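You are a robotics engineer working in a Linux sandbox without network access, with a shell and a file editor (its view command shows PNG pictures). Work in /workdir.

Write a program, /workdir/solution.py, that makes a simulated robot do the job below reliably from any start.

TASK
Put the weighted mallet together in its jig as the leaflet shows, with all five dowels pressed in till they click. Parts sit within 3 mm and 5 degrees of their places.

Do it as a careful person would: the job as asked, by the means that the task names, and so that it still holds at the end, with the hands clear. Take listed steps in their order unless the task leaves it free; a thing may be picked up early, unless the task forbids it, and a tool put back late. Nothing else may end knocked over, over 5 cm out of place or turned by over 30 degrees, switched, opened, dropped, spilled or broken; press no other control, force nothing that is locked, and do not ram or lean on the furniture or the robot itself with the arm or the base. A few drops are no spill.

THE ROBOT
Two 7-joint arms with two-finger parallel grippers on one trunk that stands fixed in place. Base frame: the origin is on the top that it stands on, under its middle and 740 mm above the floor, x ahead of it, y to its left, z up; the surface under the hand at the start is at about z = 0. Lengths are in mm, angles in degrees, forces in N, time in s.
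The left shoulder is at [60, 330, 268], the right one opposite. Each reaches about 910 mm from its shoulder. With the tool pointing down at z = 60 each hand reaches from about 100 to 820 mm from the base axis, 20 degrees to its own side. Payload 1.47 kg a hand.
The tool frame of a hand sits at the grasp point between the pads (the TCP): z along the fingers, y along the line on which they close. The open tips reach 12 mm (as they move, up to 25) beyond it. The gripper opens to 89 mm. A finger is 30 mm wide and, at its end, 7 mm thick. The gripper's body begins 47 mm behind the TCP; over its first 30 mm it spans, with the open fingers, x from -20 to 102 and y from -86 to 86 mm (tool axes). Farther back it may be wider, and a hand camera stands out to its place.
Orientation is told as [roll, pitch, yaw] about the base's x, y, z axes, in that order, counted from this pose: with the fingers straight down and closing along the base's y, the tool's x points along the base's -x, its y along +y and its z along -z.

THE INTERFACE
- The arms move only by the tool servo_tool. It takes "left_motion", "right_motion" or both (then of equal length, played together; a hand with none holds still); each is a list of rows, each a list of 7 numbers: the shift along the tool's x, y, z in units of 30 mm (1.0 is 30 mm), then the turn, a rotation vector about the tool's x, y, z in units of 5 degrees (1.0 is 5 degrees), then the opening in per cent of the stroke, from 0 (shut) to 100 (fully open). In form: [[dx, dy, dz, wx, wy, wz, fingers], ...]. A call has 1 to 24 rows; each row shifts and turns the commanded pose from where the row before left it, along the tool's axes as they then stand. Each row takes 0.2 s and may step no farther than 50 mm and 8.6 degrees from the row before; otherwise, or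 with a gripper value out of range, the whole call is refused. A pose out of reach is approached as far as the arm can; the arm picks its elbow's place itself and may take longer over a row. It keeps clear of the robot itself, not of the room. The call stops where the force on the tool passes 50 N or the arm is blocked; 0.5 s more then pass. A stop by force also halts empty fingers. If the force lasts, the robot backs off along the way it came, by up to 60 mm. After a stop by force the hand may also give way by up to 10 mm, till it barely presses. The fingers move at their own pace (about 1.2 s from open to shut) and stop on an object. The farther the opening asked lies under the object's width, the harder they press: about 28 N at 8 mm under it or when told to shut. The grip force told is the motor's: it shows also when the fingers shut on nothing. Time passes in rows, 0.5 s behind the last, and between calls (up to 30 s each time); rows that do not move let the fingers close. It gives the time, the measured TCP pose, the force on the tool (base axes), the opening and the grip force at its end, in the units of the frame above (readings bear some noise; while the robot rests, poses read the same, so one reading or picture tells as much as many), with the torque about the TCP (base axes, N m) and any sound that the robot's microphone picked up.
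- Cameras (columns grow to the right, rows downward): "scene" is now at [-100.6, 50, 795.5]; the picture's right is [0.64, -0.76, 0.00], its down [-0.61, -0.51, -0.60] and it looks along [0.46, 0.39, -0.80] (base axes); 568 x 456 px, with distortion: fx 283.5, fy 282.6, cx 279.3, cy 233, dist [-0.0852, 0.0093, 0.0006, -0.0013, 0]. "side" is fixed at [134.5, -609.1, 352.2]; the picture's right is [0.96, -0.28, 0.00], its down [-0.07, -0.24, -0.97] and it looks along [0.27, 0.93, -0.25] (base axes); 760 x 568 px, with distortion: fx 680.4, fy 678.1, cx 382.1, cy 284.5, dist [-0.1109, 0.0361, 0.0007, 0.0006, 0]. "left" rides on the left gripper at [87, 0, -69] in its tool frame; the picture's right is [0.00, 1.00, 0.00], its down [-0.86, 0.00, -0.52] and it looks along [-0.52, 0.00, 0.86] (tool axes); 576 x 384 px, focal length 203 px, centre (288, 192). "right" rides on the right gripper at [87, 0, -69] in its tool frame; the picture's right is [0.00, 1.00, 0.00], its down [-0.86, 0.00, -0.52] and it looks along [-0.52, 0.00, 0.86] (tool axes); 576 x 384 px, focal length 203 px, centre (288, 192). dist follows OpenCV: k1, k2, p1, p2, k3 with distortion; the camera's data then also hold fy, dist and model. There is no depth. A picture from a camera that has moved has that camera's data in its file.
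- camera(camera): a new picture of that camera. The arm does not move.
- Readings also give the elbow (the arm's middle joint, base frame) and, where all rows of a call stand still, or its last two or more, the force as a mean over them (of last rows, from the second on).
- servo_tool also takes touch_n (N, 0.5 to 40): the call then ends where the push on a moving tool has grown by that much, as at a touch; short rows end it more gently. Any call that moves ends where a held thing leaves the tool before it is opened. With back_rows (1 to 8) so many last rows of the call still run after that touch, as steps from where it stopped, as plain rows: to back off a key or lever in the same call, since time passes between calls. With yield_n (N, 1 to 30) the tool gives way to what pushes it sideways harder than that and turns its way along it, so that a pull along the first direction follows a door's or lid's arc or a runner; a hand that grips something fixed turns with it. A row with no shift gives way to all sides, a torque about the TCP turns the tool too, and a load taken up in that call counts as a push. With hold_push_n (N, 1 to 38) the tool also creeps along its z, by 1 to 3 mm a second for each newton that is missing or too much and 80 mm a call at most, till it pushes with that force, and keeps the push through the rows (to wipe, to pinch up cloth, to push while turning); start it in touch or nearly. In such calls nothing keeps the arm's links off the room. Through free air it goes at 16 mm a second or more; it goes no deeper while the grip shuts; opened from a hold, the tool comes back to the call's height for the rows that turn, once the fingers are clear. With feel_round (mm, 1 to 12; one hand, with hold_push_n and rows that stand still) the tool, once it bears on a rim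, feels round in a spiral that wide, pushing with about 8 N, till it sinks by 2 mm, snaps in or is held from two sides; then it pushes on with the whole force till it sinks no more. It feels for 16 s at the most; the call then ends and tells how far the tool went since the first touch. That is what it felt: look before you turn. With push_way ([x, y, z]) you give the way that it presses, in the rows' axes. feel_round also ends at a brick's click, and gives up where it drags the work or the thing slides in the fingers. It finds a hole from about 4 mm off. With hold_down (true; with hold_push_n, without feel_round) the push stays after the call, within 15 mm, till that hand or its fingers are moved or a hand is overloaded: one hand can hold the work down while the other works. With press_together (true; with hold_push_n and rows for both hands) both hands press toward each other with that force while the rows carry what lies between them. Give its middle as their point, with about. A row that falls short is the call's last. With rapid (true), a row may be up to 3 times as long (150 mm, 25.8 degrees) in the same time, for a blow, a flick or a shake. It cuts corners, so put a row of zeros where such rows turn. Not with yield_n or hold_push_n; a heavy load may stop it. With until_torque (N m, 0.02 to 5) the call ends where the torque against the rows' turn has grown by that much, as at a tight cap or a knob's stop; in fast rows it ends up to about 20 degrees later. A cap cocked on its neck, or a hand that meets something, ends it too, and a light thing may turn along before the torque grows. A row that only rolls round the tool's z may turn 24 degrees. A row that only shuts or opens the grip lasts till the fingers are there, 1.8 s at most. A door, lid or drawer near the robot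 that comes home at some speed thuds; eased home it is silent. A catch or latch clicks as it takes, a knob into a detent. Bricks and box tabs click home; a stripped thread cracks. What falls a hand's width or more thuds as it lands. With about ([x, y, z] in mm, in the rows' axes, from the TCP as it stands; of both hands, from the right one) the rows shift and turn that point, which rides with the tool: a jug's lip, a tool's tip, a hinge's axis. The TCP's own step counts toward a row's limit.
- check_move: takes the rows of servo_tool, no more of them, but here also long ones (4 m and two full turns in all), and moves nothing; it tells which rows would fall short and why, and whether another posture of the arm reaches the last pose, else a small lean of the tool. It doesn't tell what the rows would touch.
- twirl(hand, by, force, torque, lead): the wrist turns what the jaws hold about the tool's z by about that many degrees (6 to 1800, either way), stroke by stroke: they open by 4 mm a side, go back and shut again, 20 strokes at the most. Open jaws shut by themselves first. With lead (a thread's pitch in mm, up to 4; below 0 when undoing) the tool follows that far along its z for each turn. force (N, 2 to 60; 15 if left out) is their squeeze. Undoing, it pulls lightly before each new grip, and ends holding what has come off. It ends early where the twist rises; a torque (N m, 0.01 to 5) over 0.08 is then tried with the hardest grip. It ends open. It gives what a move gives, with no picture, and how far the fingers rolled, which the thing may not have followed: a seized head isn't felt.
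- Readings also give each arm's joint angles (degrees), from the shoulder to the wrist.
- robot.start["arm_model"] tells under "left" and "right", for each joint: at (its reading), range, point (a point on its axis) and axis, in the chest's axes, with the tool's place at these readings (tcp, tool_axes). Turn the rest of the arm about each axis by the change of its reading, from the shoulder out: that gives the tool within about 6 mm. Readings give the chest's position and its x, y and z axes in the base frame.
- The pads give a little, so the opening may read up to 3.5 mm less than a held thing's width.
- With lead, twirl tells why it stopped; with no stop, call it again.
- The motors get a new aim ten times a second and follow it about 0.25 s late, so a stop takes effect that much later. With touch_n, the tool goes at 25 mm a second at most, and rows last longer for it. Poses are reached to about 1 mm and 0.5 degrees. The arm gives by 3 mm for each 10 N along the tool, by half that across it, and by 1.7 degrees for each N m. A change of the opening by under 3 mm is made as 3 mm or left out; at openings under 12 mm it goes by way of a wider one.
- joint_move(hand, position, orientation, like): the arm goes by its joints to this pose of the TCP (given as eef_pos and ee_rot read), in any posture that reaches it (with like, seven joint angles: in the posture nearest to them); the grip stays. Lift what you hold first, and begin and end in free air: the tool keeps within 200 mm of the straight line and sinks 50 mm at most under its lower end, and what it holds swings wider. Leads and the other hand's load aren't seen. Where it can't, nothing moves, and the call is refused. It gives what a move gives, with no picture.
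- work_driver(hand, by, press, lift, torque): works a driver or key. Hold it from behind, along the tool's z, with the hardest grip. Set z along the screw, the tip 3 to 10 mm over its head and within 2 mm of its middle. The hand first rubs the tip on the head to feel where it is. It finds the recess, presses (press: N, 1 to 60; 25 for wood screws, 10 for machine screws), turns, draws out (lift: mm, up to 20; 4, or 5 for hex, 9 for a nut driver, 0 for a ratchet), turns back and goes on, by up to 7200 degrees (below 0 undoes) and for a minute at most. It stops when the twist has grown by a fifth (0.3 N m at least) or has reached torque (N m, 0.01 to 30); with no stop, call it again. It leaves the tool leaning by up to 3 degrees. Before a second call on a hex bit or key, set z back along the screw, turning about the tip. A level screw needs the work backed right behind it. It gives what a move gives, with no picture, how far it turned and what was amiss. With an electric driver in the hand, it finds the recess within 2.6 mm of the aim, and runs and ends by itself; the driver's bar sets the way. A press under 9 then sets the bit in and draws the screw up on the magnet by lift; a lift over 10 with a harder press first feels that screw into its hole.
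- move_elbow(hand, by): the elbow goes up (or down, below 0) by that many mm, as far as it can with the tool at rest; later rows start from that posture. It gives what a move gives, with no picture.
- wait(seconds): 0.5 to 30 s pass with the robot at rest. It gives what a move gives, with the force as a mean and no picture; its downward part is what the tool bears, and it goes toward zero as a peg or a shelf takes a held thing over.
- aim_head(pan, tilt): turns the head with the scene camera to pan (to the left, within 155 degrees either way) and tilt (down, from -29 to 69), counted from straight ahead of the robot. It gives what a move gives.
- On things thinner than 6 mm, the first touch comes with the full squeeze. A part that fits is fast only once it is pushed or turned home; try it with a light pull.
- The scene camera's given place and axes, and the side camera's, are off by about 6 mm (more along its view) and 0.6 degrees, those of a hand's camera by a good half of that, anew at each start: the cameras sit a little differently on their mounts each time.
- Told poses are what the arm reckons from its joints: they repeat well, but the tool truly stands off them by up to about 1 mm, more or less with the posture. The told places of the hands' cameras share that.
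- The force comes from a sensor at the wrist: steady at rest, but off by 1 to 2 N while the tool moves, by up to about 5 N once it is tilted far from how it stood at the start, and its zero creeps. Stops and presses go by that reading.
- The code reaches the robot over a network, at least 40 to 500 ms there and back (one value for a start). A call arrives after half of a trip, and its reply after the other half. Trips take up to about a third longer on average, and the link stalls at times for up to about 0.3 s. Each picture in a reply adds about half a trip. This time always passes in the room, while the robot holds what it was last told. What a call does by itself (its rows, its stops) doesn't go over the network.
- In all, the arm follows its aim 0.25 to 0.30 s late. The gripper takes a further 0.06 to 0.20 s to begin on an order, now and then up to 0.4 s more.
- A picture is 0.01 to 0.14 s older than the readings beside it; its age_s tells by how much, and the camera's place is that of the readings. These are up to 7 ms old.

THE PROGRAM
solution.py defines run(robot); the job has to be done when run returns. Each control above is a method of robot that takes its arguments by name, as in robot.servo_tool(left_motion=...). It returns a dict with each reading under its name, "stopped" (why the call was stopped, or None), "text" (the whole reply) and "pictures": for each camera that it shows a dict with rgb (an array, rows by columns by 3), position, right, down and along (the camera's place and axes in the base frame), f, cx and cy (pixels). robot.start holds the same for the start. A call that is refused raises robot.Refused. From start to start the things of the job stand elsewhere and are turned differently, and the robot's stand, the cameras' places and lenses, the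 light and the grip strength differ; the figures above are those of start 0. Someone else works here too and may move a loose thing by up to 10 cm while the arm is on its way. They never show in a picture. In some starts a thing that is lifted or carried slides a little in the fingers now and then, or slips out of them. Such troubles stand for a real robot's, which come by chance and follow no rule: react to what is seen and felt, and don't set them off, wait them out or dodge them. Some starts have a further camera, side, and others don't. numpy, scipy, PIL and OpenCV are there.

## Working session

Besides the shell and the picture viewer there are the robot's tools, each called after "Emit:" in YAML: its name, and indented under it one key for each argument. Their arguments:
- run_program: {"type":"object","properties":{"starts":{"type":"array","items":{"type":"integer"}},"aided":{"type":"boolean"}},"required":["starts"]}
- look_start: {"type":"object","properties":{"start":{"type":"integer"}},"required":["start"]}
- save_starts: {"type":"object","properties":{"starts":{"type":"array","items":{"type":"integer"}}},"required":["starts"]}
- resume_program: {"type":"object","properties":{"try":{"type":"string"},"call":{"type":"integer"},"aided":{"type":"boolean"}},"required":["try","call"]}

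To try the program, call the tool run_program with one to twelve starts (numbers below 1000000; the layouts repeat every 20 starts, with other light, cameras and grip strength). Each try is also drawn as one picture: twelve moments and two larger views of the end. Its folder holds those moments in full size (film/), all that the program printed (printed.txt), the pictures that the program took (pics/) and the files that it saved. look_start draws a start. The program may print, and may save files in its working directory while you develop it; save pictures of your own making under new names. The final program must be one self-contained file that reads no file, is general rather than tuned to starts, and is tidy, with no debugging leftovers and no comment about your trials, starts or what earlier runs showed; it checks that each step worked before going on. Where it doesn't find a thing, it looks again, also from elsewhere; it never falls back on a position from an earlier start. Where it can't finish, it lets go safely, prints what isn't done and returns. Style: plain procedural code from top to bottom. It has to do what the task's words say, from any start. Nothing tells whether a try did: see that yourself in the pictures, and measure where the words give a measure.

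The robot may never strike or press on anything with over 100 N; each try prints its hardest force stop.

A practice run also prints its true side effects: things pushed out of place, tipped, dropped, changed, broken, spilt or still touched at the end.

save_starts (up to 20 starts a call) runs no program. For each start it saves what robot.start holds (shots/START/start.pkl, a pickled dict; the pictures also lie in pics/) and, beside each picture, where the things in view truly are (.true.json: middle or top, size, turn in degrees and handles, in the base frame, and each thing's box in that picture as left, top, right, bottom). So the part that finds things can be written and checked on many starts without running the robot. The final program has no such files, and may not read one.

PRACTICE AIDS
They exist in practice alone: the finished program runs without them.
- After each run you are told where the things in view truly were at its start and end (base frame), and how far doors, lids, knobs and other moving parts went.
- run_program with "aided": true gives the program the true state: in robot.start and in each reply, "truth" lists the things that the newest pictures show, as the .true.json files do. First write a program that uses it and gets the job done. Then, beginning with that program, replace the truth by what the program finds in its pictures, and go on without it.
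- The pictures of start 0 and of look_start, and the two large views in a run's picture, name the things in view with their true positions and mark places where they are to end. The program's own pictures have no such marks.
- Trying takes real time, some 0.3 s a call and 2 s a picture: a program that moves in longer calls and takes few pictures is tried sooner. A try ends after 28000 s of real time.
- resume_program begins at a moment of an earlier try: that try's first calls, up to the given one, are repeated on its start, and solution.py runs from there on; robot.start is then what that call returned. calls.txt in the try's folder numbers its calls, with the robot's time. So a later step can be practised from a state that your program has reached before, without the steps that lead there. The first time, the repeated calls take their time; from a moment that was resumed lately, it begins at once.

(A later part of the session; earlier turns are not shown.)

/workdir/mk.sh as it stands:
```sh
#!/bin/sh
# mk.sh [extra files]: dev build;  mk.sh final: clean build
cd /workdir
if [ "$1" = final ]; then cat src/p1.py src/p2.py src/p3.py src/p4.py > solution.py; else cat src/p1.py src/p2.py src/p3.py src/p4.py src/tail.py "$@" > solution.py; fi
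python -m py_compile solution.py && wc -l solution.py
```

View /workdir/v/a.png

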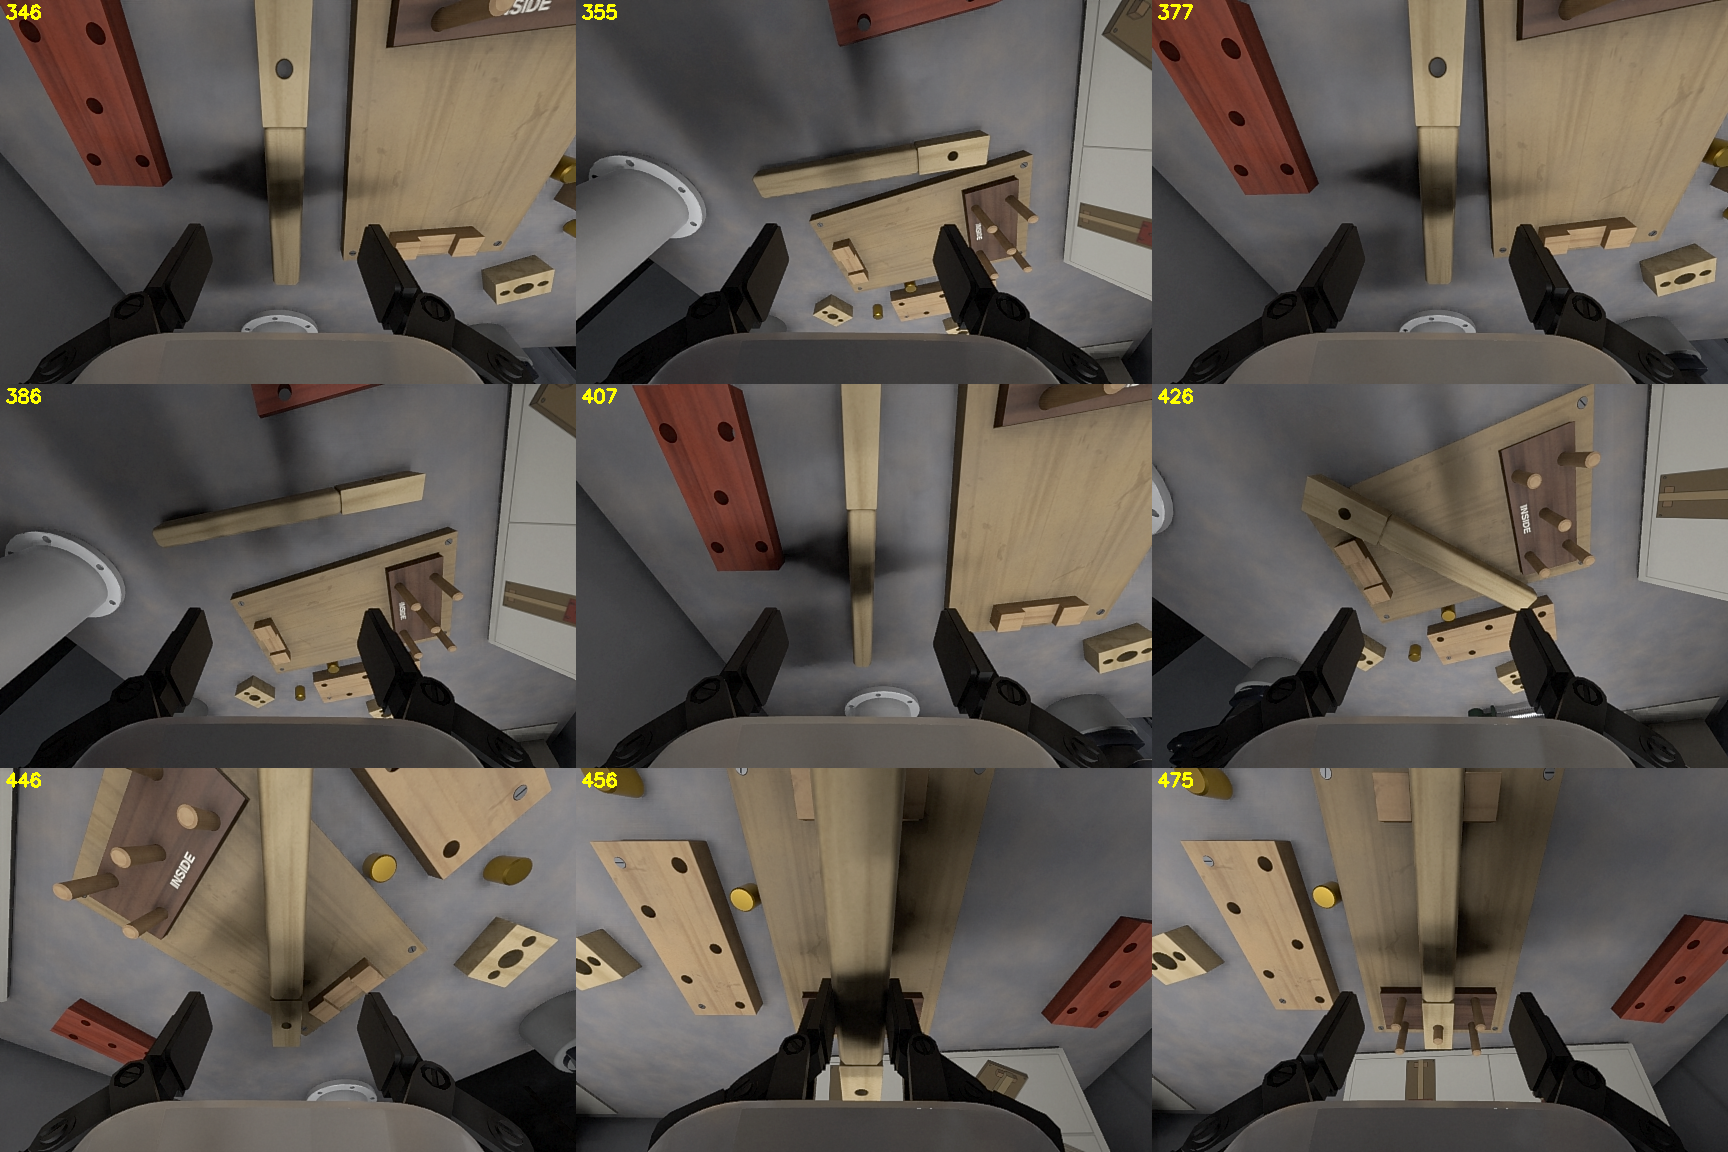

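```bash
cd /workdir && ./mk.sh final && cp solution.py bak/final_m.py && cp -r src bak/src_m && (python -m pyflakes solution.py 2>/dev/null; grep -n "open(\|pickle\|truth\|DEV" solution.py; awk 'length>135' solution.py | wc -l)
```

```text
1832 solution.py
0
```

Emit:
run_program:
  starts: [5000,5001,5002,5003,5004,5005,5006,5007,5008,5009]

```text
start 5000: the program ran to its end; ended at 779 s after 479 calls; force stops 0; side effects: none; picture: runs/051_start5000/film.png
truly, at the start (base frame, mm): marked cheek middle [168.0, 526.0, 9.0], turned 22.0 degrees; mallet handle middle [319.0, 396.0, 11.0], turned -91.0 degrees; red cheek middle [543.0, 465.0, 9.0], turned -174.0 degrees; core block middle [228.0, 48.0, 11.0], turned -129.0 degrees; brass weight middle [168.0, 139.0, 11.0], turned -4.0 degrees; core block middle [334.0, -29.0, 11.0], turned 80.0 degrees; brass weight middle [517.0, 70.0, 11.0], turned 36.0 degrees; dowel middle [308.0, 112.0, 31.0], turned -90.0 degrees; dowel middle [344.0, 68.0, 31.0], turned -90.0 degrees; dowel middle [380.0, 112.0, 31.0], turned -90.0 degrees; dowel middle [416.0, 68.0, 31.0], turned -90.0 degrees; dowel middle [452.0, 112.0, 31.0], turned -90.0 degrees; vice screw middle [376.0, -151.0, 18.0], turned -89.0 degrees; leaflet middle [669.0, 187.0, 133.0], turned -92.0 degrees; vice screw middle [376.0, -221.0, 18.0], turned -91.0 degrees; vice screw middle [376.0, -286.0, 18.0], turned -88.0 degrees
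truly, at the end (base frame, mm): marked cheek middle [466.0, 251.0, 17.0], turned 90.0 degrees; mallet handle middle [372.0, 250.0, 37.0], turned -89.0 degrees; red cheek middle [465.0, 251.0, 57.0], turned -90.0 degrees; core block middle [465.0, 292.0, 37.0], turned -90.0 degrees; brass weight middle [465.0, 292.0, 37.0], turned -6.0 degrees; core block middle [466.0, 210.0, 37.0], turned 90.0 degrees; brass weight middle [466.0, 210.0, 37.0], turned 32.0 degrees; dowel middle [446.0, 292.0, 39.0], turned -85.0 degrees; dowel middle [446.0, 210.0, 39.0], turned -87.0 degrees; dowel middle [466.0, 251.0, 39.0], turned -88.0 degrees; dowel middle [485.0, 292.0, 39.0], turned -88.0 degrees; dowel middle [485.0, 210.0, 38.0], turned -83.0 degrees; leaflet middle [669.0, 187.0, 133.0], turned -92.0 degrees; vice screw middle [376.0, -286.0, 18.0], turned -88.0 degrees; vice screw middle [376.0, -221.0, 18.0], turned -91.0 degrees; padauk socket knob middle [365.0, -632.0, 17.0], turned -68.0 degrees
The mallet is put together.

start 5001: the program ran to its end; ended at 716 s after 478 calls; force stops 0; side effects: none; picture: runs/051_start5001/film.png
truly, at the start (base frame, mm): marked cheek middle [256.0, 422.0, 9.0], turned -132.0 degrees; mallet handle middle [348.0, 282.0, 11.0], turned -91.0 degrees; red cheek middle [411.0, 411.0, 9.0], turned -54.0 degrees; core block middle [209.0, -153.0, 11.0], turned -171.0 degrees; brass weight middle [369.0, -91.0, 11.0], turned 90.0 degrees; core block middle [233.0, 0.0, 11.0], turned 3.0 degrees; brass weight middle [366.0, -155.0, 11.0], turned 89.0 degrees; dowel middle [308.0, 12.0, 31.0], turned -90.0 degrees; dowel middle [344.0, -32.0, 31.0], turned -90.0 degrees; dowel middle [380.0, 12.0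, 31.0], turned -90.0 degrees; dowel middle [416.0, -32.0, 31.0], turned -90.0 degrees; dowel middle [452.0, 12.0, 31.0], turned -90.0 degrees; vice screw middle [376.0, -251.0, 18.0], turned -89.0 degrees; leaflet middle [669.0, 73.0, 133.0], turned -87.0 degrees; vice screw middle [376.0, -321.0, 18.0], turned -91.0 degrees; vice screw middle [376.0, -386.0, 18.0], turned -88.0 degrees
truly, at the end (base frame, mm): marked cheek middle [465.0, 149.0, 17.0], turned -90.0 degrees; mallet handle middle [371.0, 149.0, 37.0], turned -90.0 degrees; red cheek middle [465.0, 149.0, 57.0], turned 90.0 degrees; core block middle [465.0, 190.0, 37.0], turned -90.0 degrees; brass weight middle [465.0, 108.0, 37.0], turned 90.0 degrees; core block middle [465.0, 108.0, 37.0], turned 90.0 degrees; brass weight middle [464.0, 190.0, 37.0], turned 88.0 degrees; dowel middle [446.0, 190.0, 39.0], turned -81.0 degrees; dowel middle [446.0, 108.0, 39.0], turned -90.0 degrees; dowel middle [465.0, 149.0, 39.0], turned -90.0 degrees; dowel middle [485.0, 190.0, 39.0], turned -89.0 degrees; dowel middle [485.0, 108.0, 39.0], turned -91.0 degrees; leaflet middle [669.0, 73.0, 133.0], turned -87.0 degrees; vice screw middle [376.0, -386.0, 18.0], turned -88.0 degrees; vice screw middle [376.0, -321.0, 18.0], turned -91.0 degrees; vice screw middle [376.0, -251.0, 18.0], turned -89.0 degrees
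The mallet is put together.

start 5002: the program ran to its end; ended at 855 s after 470 calls; force stops 0; side effects: none; picture: runs/051_start5002/film.png
truly, at the start (base frame, mm): marked cheek middle [122.0, 613.0, 9.0], turned -130.0 degrees; mallet handle middle [261.0, 489.0, 11.0], turned -85.0 degrees; red cheek middle [396.0, 596.0, 9.0], turned 153.0 degrees; core block middle [264.0, 105.0, 11.0], turned -23.0 degrees; brass weight middle [223.0, 196.0, 11.0], turned 105.0 degrees; core block middle [458.0, 67.0, 11.0], turned 140.0 degrees; brass weight middle [501.0, 252.0, 11.0], turned 93.0 degrees; dowel middle [308.0, 212.0, 31.0], turned -90.0 degrees; dowel middle [344.0, 168.0, 31.0], turned -90.0 degrees; dowel middle [380.0, 212.0, 31.0], turned -90.0 degrees; dowel middle [416.0, 168.0, 31.0], turned -90.0 degrees; dowel middle [452.0, 212.0, 31.0], turned -90.0 degrees; leaflet middle [663.0, 420.0, 133.0], turned -94.0 degrees; vice screw middle [376.0, -51.0, 18.0], turned -89.0 degrees; vice screw middle [376.0, -121.0, 18.0], turned -91.0 degrees; vice screw middle [376.0, -186.0, 18.0], turned -88.0 degrees
truly, at the end (base frame, mm): marked cheek middle [466.0, 351.0, 17.0], turned -90.0 degrees; mallet handle middle [372.0, 351.0, 37.0], turned -90.0 degrees; red cheek middle [466.0, 351.0, 57.0], turned -90.0 degrees; core block middle [466.0, 392.0, 37.0], turned 90.0 degrees; brass weight middle [466.0, 392.0, 37.0], turned 97.0 degrees; core block middle [466.0, 310.0, 37.0], turned -90.0 degrees; brass weight middle [465.0, 310.0, 37.0], turned -175.0 degrees; dowel middle [446.0, 392.0, 39.0], turned -81.0 degrees; dowel middle [446.0, 310.0, 39.0], turned -87.0 degrees; dowel middle [466.0, 351.0,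 38.0], turned -86.0 degrees; dowel middle [486.0, 392.0, 38.0], turned -83.0 degrees; dowel middle [485.0, 310.0, 38.0], turned -82.0 degrees; leaflet middle [663.0, 420.0, 133.0], turned -94.0 degrees; padauk socket knob middle [365.0, -532.0, 17.0], turned -68.0 degrees; vice screw middle [376.0, -186.0, 18.0], turned -88.0 degrees; walnut socket knob middle [365.0, -668.0, 17.0], turned -79.0 degrees
Trying again, as the fingers did not get down to the handle.
The mallet is put together.

start 5003: the program ran to its end; ended at 855 s after 493 calls; force stops 0; side effects: none; picture: runs/051_start5003/film.png
truly, at the start (base frame, mm): marked cheek middle [136.0, 576.0, 9.0], turned 6.0 degrees; mallet handle middle [375.0, 549.0, 11.0], turned -93.0 degrees; red cheek middle [321.0, 681.0, 9.0], turned -101.0 degrees; core block middle [278.0, 67.0, 11.0], turned -166.0 degrees; brass weight middle [169.0, 204.0, 11.0], turned 49.0 degrees; core block middle [464.0, 273.0, 11.0], turned 68.0 degrees; brass weight middle [443.0, 99.0, 11.0], turned -22.0 degrees; dowel middle [258.0, 262.0, 31.0], turned -90.0 degrees; dowel middle [294.0, 218.0, 31.0], turned -90.0 degrees; dowel middle [330.0, 262.0, 31.0], turned -90.0 degrees; dowel middle [366.0, 218.0, 31.0], turned -90.0 degrees; dowel middle [402.0, 262.0, 31.0], turned -90.0 degrees; leaflet middle [620.0, 422.0, 133.0], turned -90.0 degrees; vice screw middle [326.0, -1.0, 18.0], turned -89.0 degrees; vice screw middle [326.0, -71.0, 18.0], turned -91.0 degrees; vice screw middle [326.0, -136.0, 18.0], turned -88.0 degrees
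truly, at the end (base frame, mm): marked cheek middle [414.0, 401.0, 17.0], turned 90.0 degrees; mallet handle middle [320.0, 400.0, 37.0], turned -90.0 degrees; red cheek middle [414.0, 401.0, 57.0], turned -89.0 degrees; core block middle [415.0, 442.0, 37.0], turned -90.0 degrees; brass weight middle [415.0, 442.0, 37.0], turned 55.0 degrees; core block middle [414.0, 360.0, 37.0], turned 90.0 degrees; brass weight middle [414.0, 359.0, 37.0], turned -20.0 degrees; dowel middle [395.0, 442.0, 39.0], turned -85.0 degrees; dowel middle [395.0, 360.0, 39.0], turned -89.0 degrees; dowel middle [415.0, 401.0, 38.0], turned -82.0 degrees; dowel middle [434.0, 442.0, 39.0], turned -84.0 degrees; dowel middle [434.0, 360.0, 39.0], turned -85.0 degrees; leaflet middle [620.0, 422.0, 133.0], turned -90.0 degrees; padauk socket knob middle [315.0, -482.0, 17.0], turned -68.0 degrees; walnut socket knob middle [315.0, -618.0, 17.0], turned -79.0 degrees; leaflet middle [624.0, -310.0, 133.0], turned -90.0 degrees
Trying again, as the fingers did not close on the block.
The mallet is put together.

start 5004: the program ran to its end; ended at 895 s after 503 calls; force stops 0; side effects: none; picture: runs/051_start5004/film.png
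truly, at the start (base frame, mm): marked cheek middle [287.0, 393.0, 9.0], turned -144.0 degrees; mallet handle middle [347.0, 280.0, 11.0], turned -86.0 degrees; red cheek middle [443.0, 397.0, 9.0], turned -131.0 degrees; core block middle [246.0, -87.0, 11.0], turned 91.0 degrees; brass weight middle [80.0, -61.0, 11.0], turned 179.0 degrees; core block middle [520.0, -142.0, 11.0], turned -114.0 degrees; brass weight middle [165.0, -65.0, 11.0], turned 107.0 degrees; dowel middle [308.0, 12.0, 31.0], turned -90.0 degrees; dowel middle [344.0, -32.0, 31.0], turned -90.0 degrees; dowel middle [380.0, 12.0, 31.0], turned -90.0 degrees; dowel middle [416.0, -32.0, 31.0], turned -90.0 degrees; dowel middle [452.0, 12.0, 31.0], turned -90.0 degrees; vice screw middle [376.0, -251.0, 18.0], turned -89.0 degrees; leaflet middle [656.0, 132.0, 133.0], turned -92.0 degrees; vice screw middle [376.0, -321.0, 18.0], turned -91.0 degrees; vice screw middle [376.0, -386.0, 18.0], turned -88.0 degrees
truly, at the end (base frame, mm): marked cheek middle [465.0, 150.0, 17.0], turned -90.0 degrees; mallet handle middle [370.0, 150.0, 37.0], turned -90.0 degrees; red cheek middle [465.0, 150.0, 57.0], turned -90.0 degrees; core block middle [465.0, 191.0, 37.0], turned -90.0 degrees; brass weight middle [465.0, 190.0, 37.0], turned 146.0 degrees; core block middle [465.0, 108.0, 37.0], turned -90.0 degrees; brass weight middle [464.0, 108.0, 37.0], turned 101.0 degrees; dowel middle [445.0, 190.0, 39.0], turned -85.0 degrees; dowel middle [446.0, 108.0, 39.0], turned -88.0 degrees; dowel middle [465.0, 150.0, 39.0], turned -84.0 degrees; dowel middle [484.0, 191.0, 39.0], turned -80.0 degrees; dowel middle [485.0, 109.0, 39.0], turned -88.0 degrees; leaflet middle [656.0, 132.0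, 133.0], turned -92.0 degrees; vice screw middle [376.0, -386.0, 18.0], turned -88.0 degrees; vice screw middle [376.0, -321.0, 18.0], turned -91.0 degrees; vice screw middle [376.0, -251.0, 18.0], turned -89.0 degrees
Trying again, as the fingers did not close on the weight.
The mallet is put together.

start 5005: the program ran to its end; ended at 1069 s after 574 calls; force stops 0; side effects: none; picture: runs/051_start5005/film.png
truly, at the start (base frame, mm): marked cheek middle [213.0, 362.0, 9.0], turned -54.0 degrees; mallet handle middle [329.0, 242.0, 11.0], turned -93.0 degrees; red cheek middle [449.0, 376.0, 9.0], turned -90.0 degrees; core block middle [98.0, -188.0, 11.0], turned 160.0 degrees; brass weight middle [461.0, -37.0, 11.0], turned 1.0 degrees; core block middle [538.0, -184.0, 11.0], turned -159.0 degrees; brass weight middle [437.0, -109.0, 11.0], turned -121.0 degrees; dowel middle [258.0, -38.0, 31.0], turned -90.0 degrees; dowel middle [294.0, -82.0, 31.0], turned -90.0 degrees; dowel middle [330.0, -38.0, 31.0], turned -90.0 degrees; dowel middle [366.0, -82.0, 31.0], turned -90.0 degrees; dowel middle [402.0, -38.0, 31.0], turned -90.0 degrees; vice screw middle [326.0, -301.0, 18.0], turned -89.0 degrees; leaflet middle [601.0, 84.0, 133.0], turned -93.0 degrees; vice screw middle [326.0, -371.0, 18.0], turned -91.0 degrees; vice screw middle [326.0, -436.0, 18.0], turned -88.0 degrees
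truly, at the end (base frame, mm): marked cheek middle [416.0, 100.0, 17.0], turned 90.0 degrees; mallet handle middle [321.0, 100.0, 37.0], turned -90.0 degrees; red cheek middle [416.0, 99.0, 57.0], turned 90.0 degrees; core block middle [416.0, 140.0, 37.0], turned 90.0 degrees; brass weight middle [416.0, 59.0, 37.0], turned -40.0 degrees; core block middle [415.0, 59.0, 37.0], turned -91.0 degrees; brass weight middle [416.0, 140.0, 37.0], turned -98.0 degrees; dowel middle [396.0, 141.0, 39.0], turned -90.0 degrees; dowel middle [396.0, 59.0, 39.0], turned -89.0 degrees; dowel middle [416.0, 100.0, 39.0], turned -81.0 degrees; dowel middle [435.0, 141.0, 39.0], turned -80.0 degrees; dowel middle [435.0, 59.0, 39.0], turned -84.0 degrees; leaflet middle [601.0, 84.0, 133.0], turned -93.0 degrees; vice screw middle [326.0, -436.0, 18.0], turned -88.0 degrees; vice screw middle [326.0, -371.0, 18.0], turned -91.0 degrees; vice screw middle [326.0, -301.0, 18.0], turned -89.0 degrees
Trying again, as the fingers did not get down to the marked cheek.
Trying again, as the block slipped out of the fingers.
Trying again, as the block slipped out of the fingers.
The mallet is put together.

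start 5006: the program ran to its end; ended at 710 s after 470 calls; force stops 0; side effects: none; picture: runs/051_start5006/film.png
truly, at the start (base frame, mm): marked cheek middle [193.0, 530.0, 9.0], turned 15.0 degrees; mallet handle middle [183.0, 254.0, 11.0], turned 0.0 degrees; red cheek middle [369.0, 561.0, 9.0], turned 12.0 degrees; core block middle [324.0, 72.0, 11.0], turned 101.0 degrees; brass weight middle [247.0, 67.0, 11.0], turned -114.0 degrees; core block middle [438.0, 51.0, 11.0], turned -131.0 degrees; brass weight middle [238.0, 247.0, 11.0], turned 61.0 degrees; dowel middle [308.0, 212.0, 31.0], turned -90.0 degrees; dowel middle [344.0, 168.0, 31.0], turned -90.0 degrees; dowel middle [380.0, 212.0, 31.0], turned -90.0 degrees; dowel middle [416.0, 168.0, 31.0], turned -90.0 degrees; dowel middle [452.0, 212.0, 31.0], turned -90.0 degrees; vice screw middle [376.0, -51.0, 18.0], turned -89.0 degrees; vice screw middle [376.0, -121.0, 18.0], turned -91.0 degrees; leaflet middle [639.0, 284.0, 133.0], turned -93.0 degrees; vice screw middle [376.0, -186.0, 18.0], turned -88.0 degrees
truly, at the end (base frame, mm): marked cheek middle [466.0, 350.0, 17.0], turned 90.0 degrees; mallet handle middle [371.0, 350.0, 37.0], turned -90.0 degrees; red cheek middle [465.0, 350.0, 57.0], turned 90.0 degrees; core block middle [465.0, 391.0, 37.0], turned -90.0 degrees; brass weight middle [466.0, 309.0, 37.0], turned -116.0 degrees; core block middle [465.0, 309.0, 37.0], turned -90.0 degrees; brass weight middle [466.0, 391.0, 37.0], turned 145.0 degrees; dowel middle [446.0, 391.0, 38.0], turned -81.0 degrees; dowel middle [446.0, 309.0, 39.0], turned -90.0 degrees; dowel middle [466.0, 350.0, 39.0], turned -84.0 degrees; dowel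 middle [485.0, 391.0, 39.0], turned -86.0 degrees; dowel middle [485.0, 309.0, 39.0], turned -84.0 degrees; leaflet middle [639.0, 284.0, 133.0], turned -93.0 degrees; padauk socket knob middle [365.0, -532.0, 17.0], turned -68.0 degrees; vice screw middle [376.0, -186.0, 18.0], turned -88.0 degrees; walnut socket knob middle [365.0, -668.0, 17.0], turned -79.0 degrees
The mallet is put together.

start 5007: the program ran to its end; ended at 799 s after 468 calls; force stops 0; side effects: none; picture: runs/051_start5007/film.png
truly, at the start (base frame, mm): marked cheek middle [137.0, 528.0, 9.0], turned -58.0 degrees; mallet handle middle [411.0, 512.0, 11.0], turned -98.0 degrees; red cheek middle [400.0, 635.0, 9.0], turned -125.0 degrees; core block middle [181.0, 236.0, 11.0], turned 92.0 degrees; brass weight middle [501.0, 210.0, 11.0], turned -10.0 degrees; core block middle [292.0, 100.0, 11.0], turned 126.0 degrees; brass weight middle [182.0, 36.0, 11.0], turned -40.0 degrees; dowel middle [308.0, 212.0, 31.0], turned -90.0 degrees; dowel middle [344.0, 168.0, 31.0], turned -90.0 degrees; dowel middle [380.0, 212.0, 31.0], turned -90.0 degrees; dowel middle [416.0, 168.0, 31.0], turned -90.0 degrees; dowel middle [452.0, 212.0, 31.0], turned -90.0 degrees; vice screw middle [376.0, -51.0, 18.0], turned -89.0 degrees; vice screw middle [376.0, -121.0, 18.0], turned -91.0 degrees; vice screw middle [376.0, -186.0, 18.0], turned -88.0 degrees; leaflet middle [672.0, 414.0, 133.0], turned -88.0 degrees
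truly, at the end (base frame, mm): marked cheek middle [465.0, 350.0, 17.0], turned 90.0 degrees; mallet handle middle [371.0, 351.0, 37.0], turned -90.0 degrees; red cheek middle [465.0, 350.0, 57.0], turned -89.0 degrees; core block middle [465.0, 391.0, 37.0], turned -90.0 degrees; brass weight middle [465.0, 309.0, 37.0], turned -14.0 degrees; core block middle [465.0, 309.0, 37.0], turned -90.0 degrees; brass weight middle [465.0, 392.0, 37.0], turned -29.0 degrees; dowel middle [445.0, 391.0, 39.0], turned -86.0 degrees; dowel middle [446.0, 309.0, 39.0], turned -81.0 degrees; dowel middle [465.0, 350.0, 39.0], turned -81.0 degrees; dowel middle [484.0, 391.0, 39.0], turned -80.0 degrees; dowel middle [485.0, 309.0, 39.0], turned -79.0 degrees; leaflet middle [672.0, 414.0, 133.0], turned -88.0 degrees; padauk socket knob middle [365.0, -532.0, 17.0], turned -68.0 degrees; vice screw middle [376.0, -186.0, 18.0], turned -88.0 degrees; walnut socket knob middle [365.0, -668.0, 17.0], turned -79.0 degrees
The mallet is put together.

start 5008: the program ran to its end; ended at 731 s after 470 calls; force stops 0; side effects: none; picture: runs/051_start5008/film.png
truly, at the start (base frame, mm): mallet handle middle [391.0, 413.0, 11.0], turned -94.0 degrees; red cheek middle [435.0, 518.0, 9.0], turned 26.0 degrees; core block middle [162.0, 73.0, 11.0], turned 90.0 degrees; brass weight middle [327.0, -30.0, 11.0], turned -71.0 degrees; core block middle [572.0, 50.0, 11.0], turned 132.0 degrees; brass weight middle [500.0, 106.0, 11.0], turned 62.0 degrees; dowel middle [308.0, 112.0, 31.0], turned -90.0 degrees; dowel middle [344.0, 68.0, 31.0], turned -90.0 degrees; dowel middle [380.0, 112.0, 31.0], turned -90.0 degrees; dowel middle [416.0, 68.0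, 31.0], turned -90.0 degrees; dowel middle [452.0, 112.0, 31.0], turned -90.0 degrees; leaflet middle [655.0, 333.0, 133.0], turned -94.0 degrees; vice screw middle [376.0, -151.0, 18.0], turned -89.0 degrees; vice screw middle [376.0, -221.0, 18.0], turned -91.0 degrees; vice screw middle [376.0, -286.0, 18.0], turned -88.0 degrees
truly, at the end (base frame, mm): marked cheek middle [465.0, 249.0, 17.0], turned 90.0 degrees; mallet handle middle [371.0, 249.0, 37.0], turned -90.0 degrees; red cheek middle [465.0, 250.0, 57.0], turned 90.0 degrees; core block middle [465.0, 291.0, 37.0], turned -90.0 degrees; brass weight middle [465.0, 291.0, 37.0], turned -82.0 degrees; core block middle [465.0, 209.0, 37.0], turned -89.0 degrees; brass weight middle [465.0, 209.0, 37.0], turned 52.0 degrees; dowel middle [445.0, 290.0, 39.0], turned -90.0 degrees; dowel middle [446.0, 208.0, 39.0], turned -90.0 degrees; dowel middle [465.0, 249.0, 40.0], turned -81.0 degrees; dowel middle [484.0, 291.0, 38.0], turned -83.0 degrees; dowel middle [485.0, 208.0, 38.0], turned -82.0 degrees; leaflet middle [655.0, 333.0, 133.0], turned -94.0 degrees; vice screw middle [376.0, -286.0, 18.0], turned -88.0 degrees; vice screw middle [376.0, -221.0, 18.0], turned -91.0 degrees; padauk socket knob middle [365.0, -632.0, 17.0], turned -68.0 degrees
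The mallet is put together.

start 5009: the program ran to its end; ended at 706 s after 479 calls; force stops 0; side effects: none; picture: runs/051_start5009/film.png
truly, at the start (base frame, mm): marked cheek middle [231.0, 488.0, 9.0], turned 155.0 degrees; mallet handle middle [349.0, 384.0, 11.0], turned -87.0 degrees; red cheek middle [491.0, 524.0, 9.0], turned -80.0 degrees; core block middle [318.0, -8.0, 11.0], turned 126.0 degrees; brass weight middle [217.0, -10.0, 11.0], turned -167.0 degrees; core block middle [583.0, -18.0, 11.0], turned -45.0 degrees; brass weight middle [539.0, 61.0, 11.0], turned 36.0 degrees; dowel middle [308.0, 112.0, 31.0], turned -90.0 degrees; dowel middle [344.0, 68.0, 31.0], turned -90.0 degrees; dowel middle [380.0, 112.0, 31.0], turned -90.0 degrees; dowel middle [416.0, 68.0, 31.0], turned -90.0 degrees; dowel middle [452.0, 112.0, 31.0], turned -90.0 degrees; leaflet middle [666.0, 341.0, 133.0], turned -94.0 degrees; vice screw middle [376.0, -151.0, 18.0], turned -89.0 degrees; vice screw middle [376.0, -221.0, 18.0], turned -91.0 degrees
truly, at the end (base frame, mm): marked cheek middle [464.0, 250.0, 17.0], turned -90.0 degrees; mallet handle middle [370.0, 250.0, 37.0], turned -90.0 degrees; red cheek middle [465.0, 250.0, 57.0], turned 91.0 degrees; core block middle [464.0, 292.0, 37.0], turned -90.0 degrees; brass weight middle [464.0, 292.0, 37.0], turned -173.0 degrees; core block middle [465.0, 210.0, 37.0], turned 90.0 degrees; brass weight middle [465.0, 210.0, 37.0], turned 31.0 degrees; dowel middle [445.0, 291.0, 40.0], turned -87.0 degrees; dowel middle [445.0, 209.0, 39.0], turned -89.0 degrees; dowel middle [465.0, 250.0, 39.0], turned -90.0 degrees; dowel middle [484.0, 291.0, 38.0], turned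 -81.0 degrees; dowel middle [484.0, 209.0, 39.0], turned -90.0 degrees; leaflet middle [666.0, 341.0, 133.0], turned -94.0 degrees; vice screw middle [376.0, -286.0, 18.0], turned -88.0 degrees; vice screw middle [376.0, -221.0, 18.0], turned -91.0 degrees; padauk socket knob middle [365.0, -632.0, 17.0], turned -68.0 degrees
Trying again, as the fingers did not get down to the red cheek.
The mallet is put together.
```

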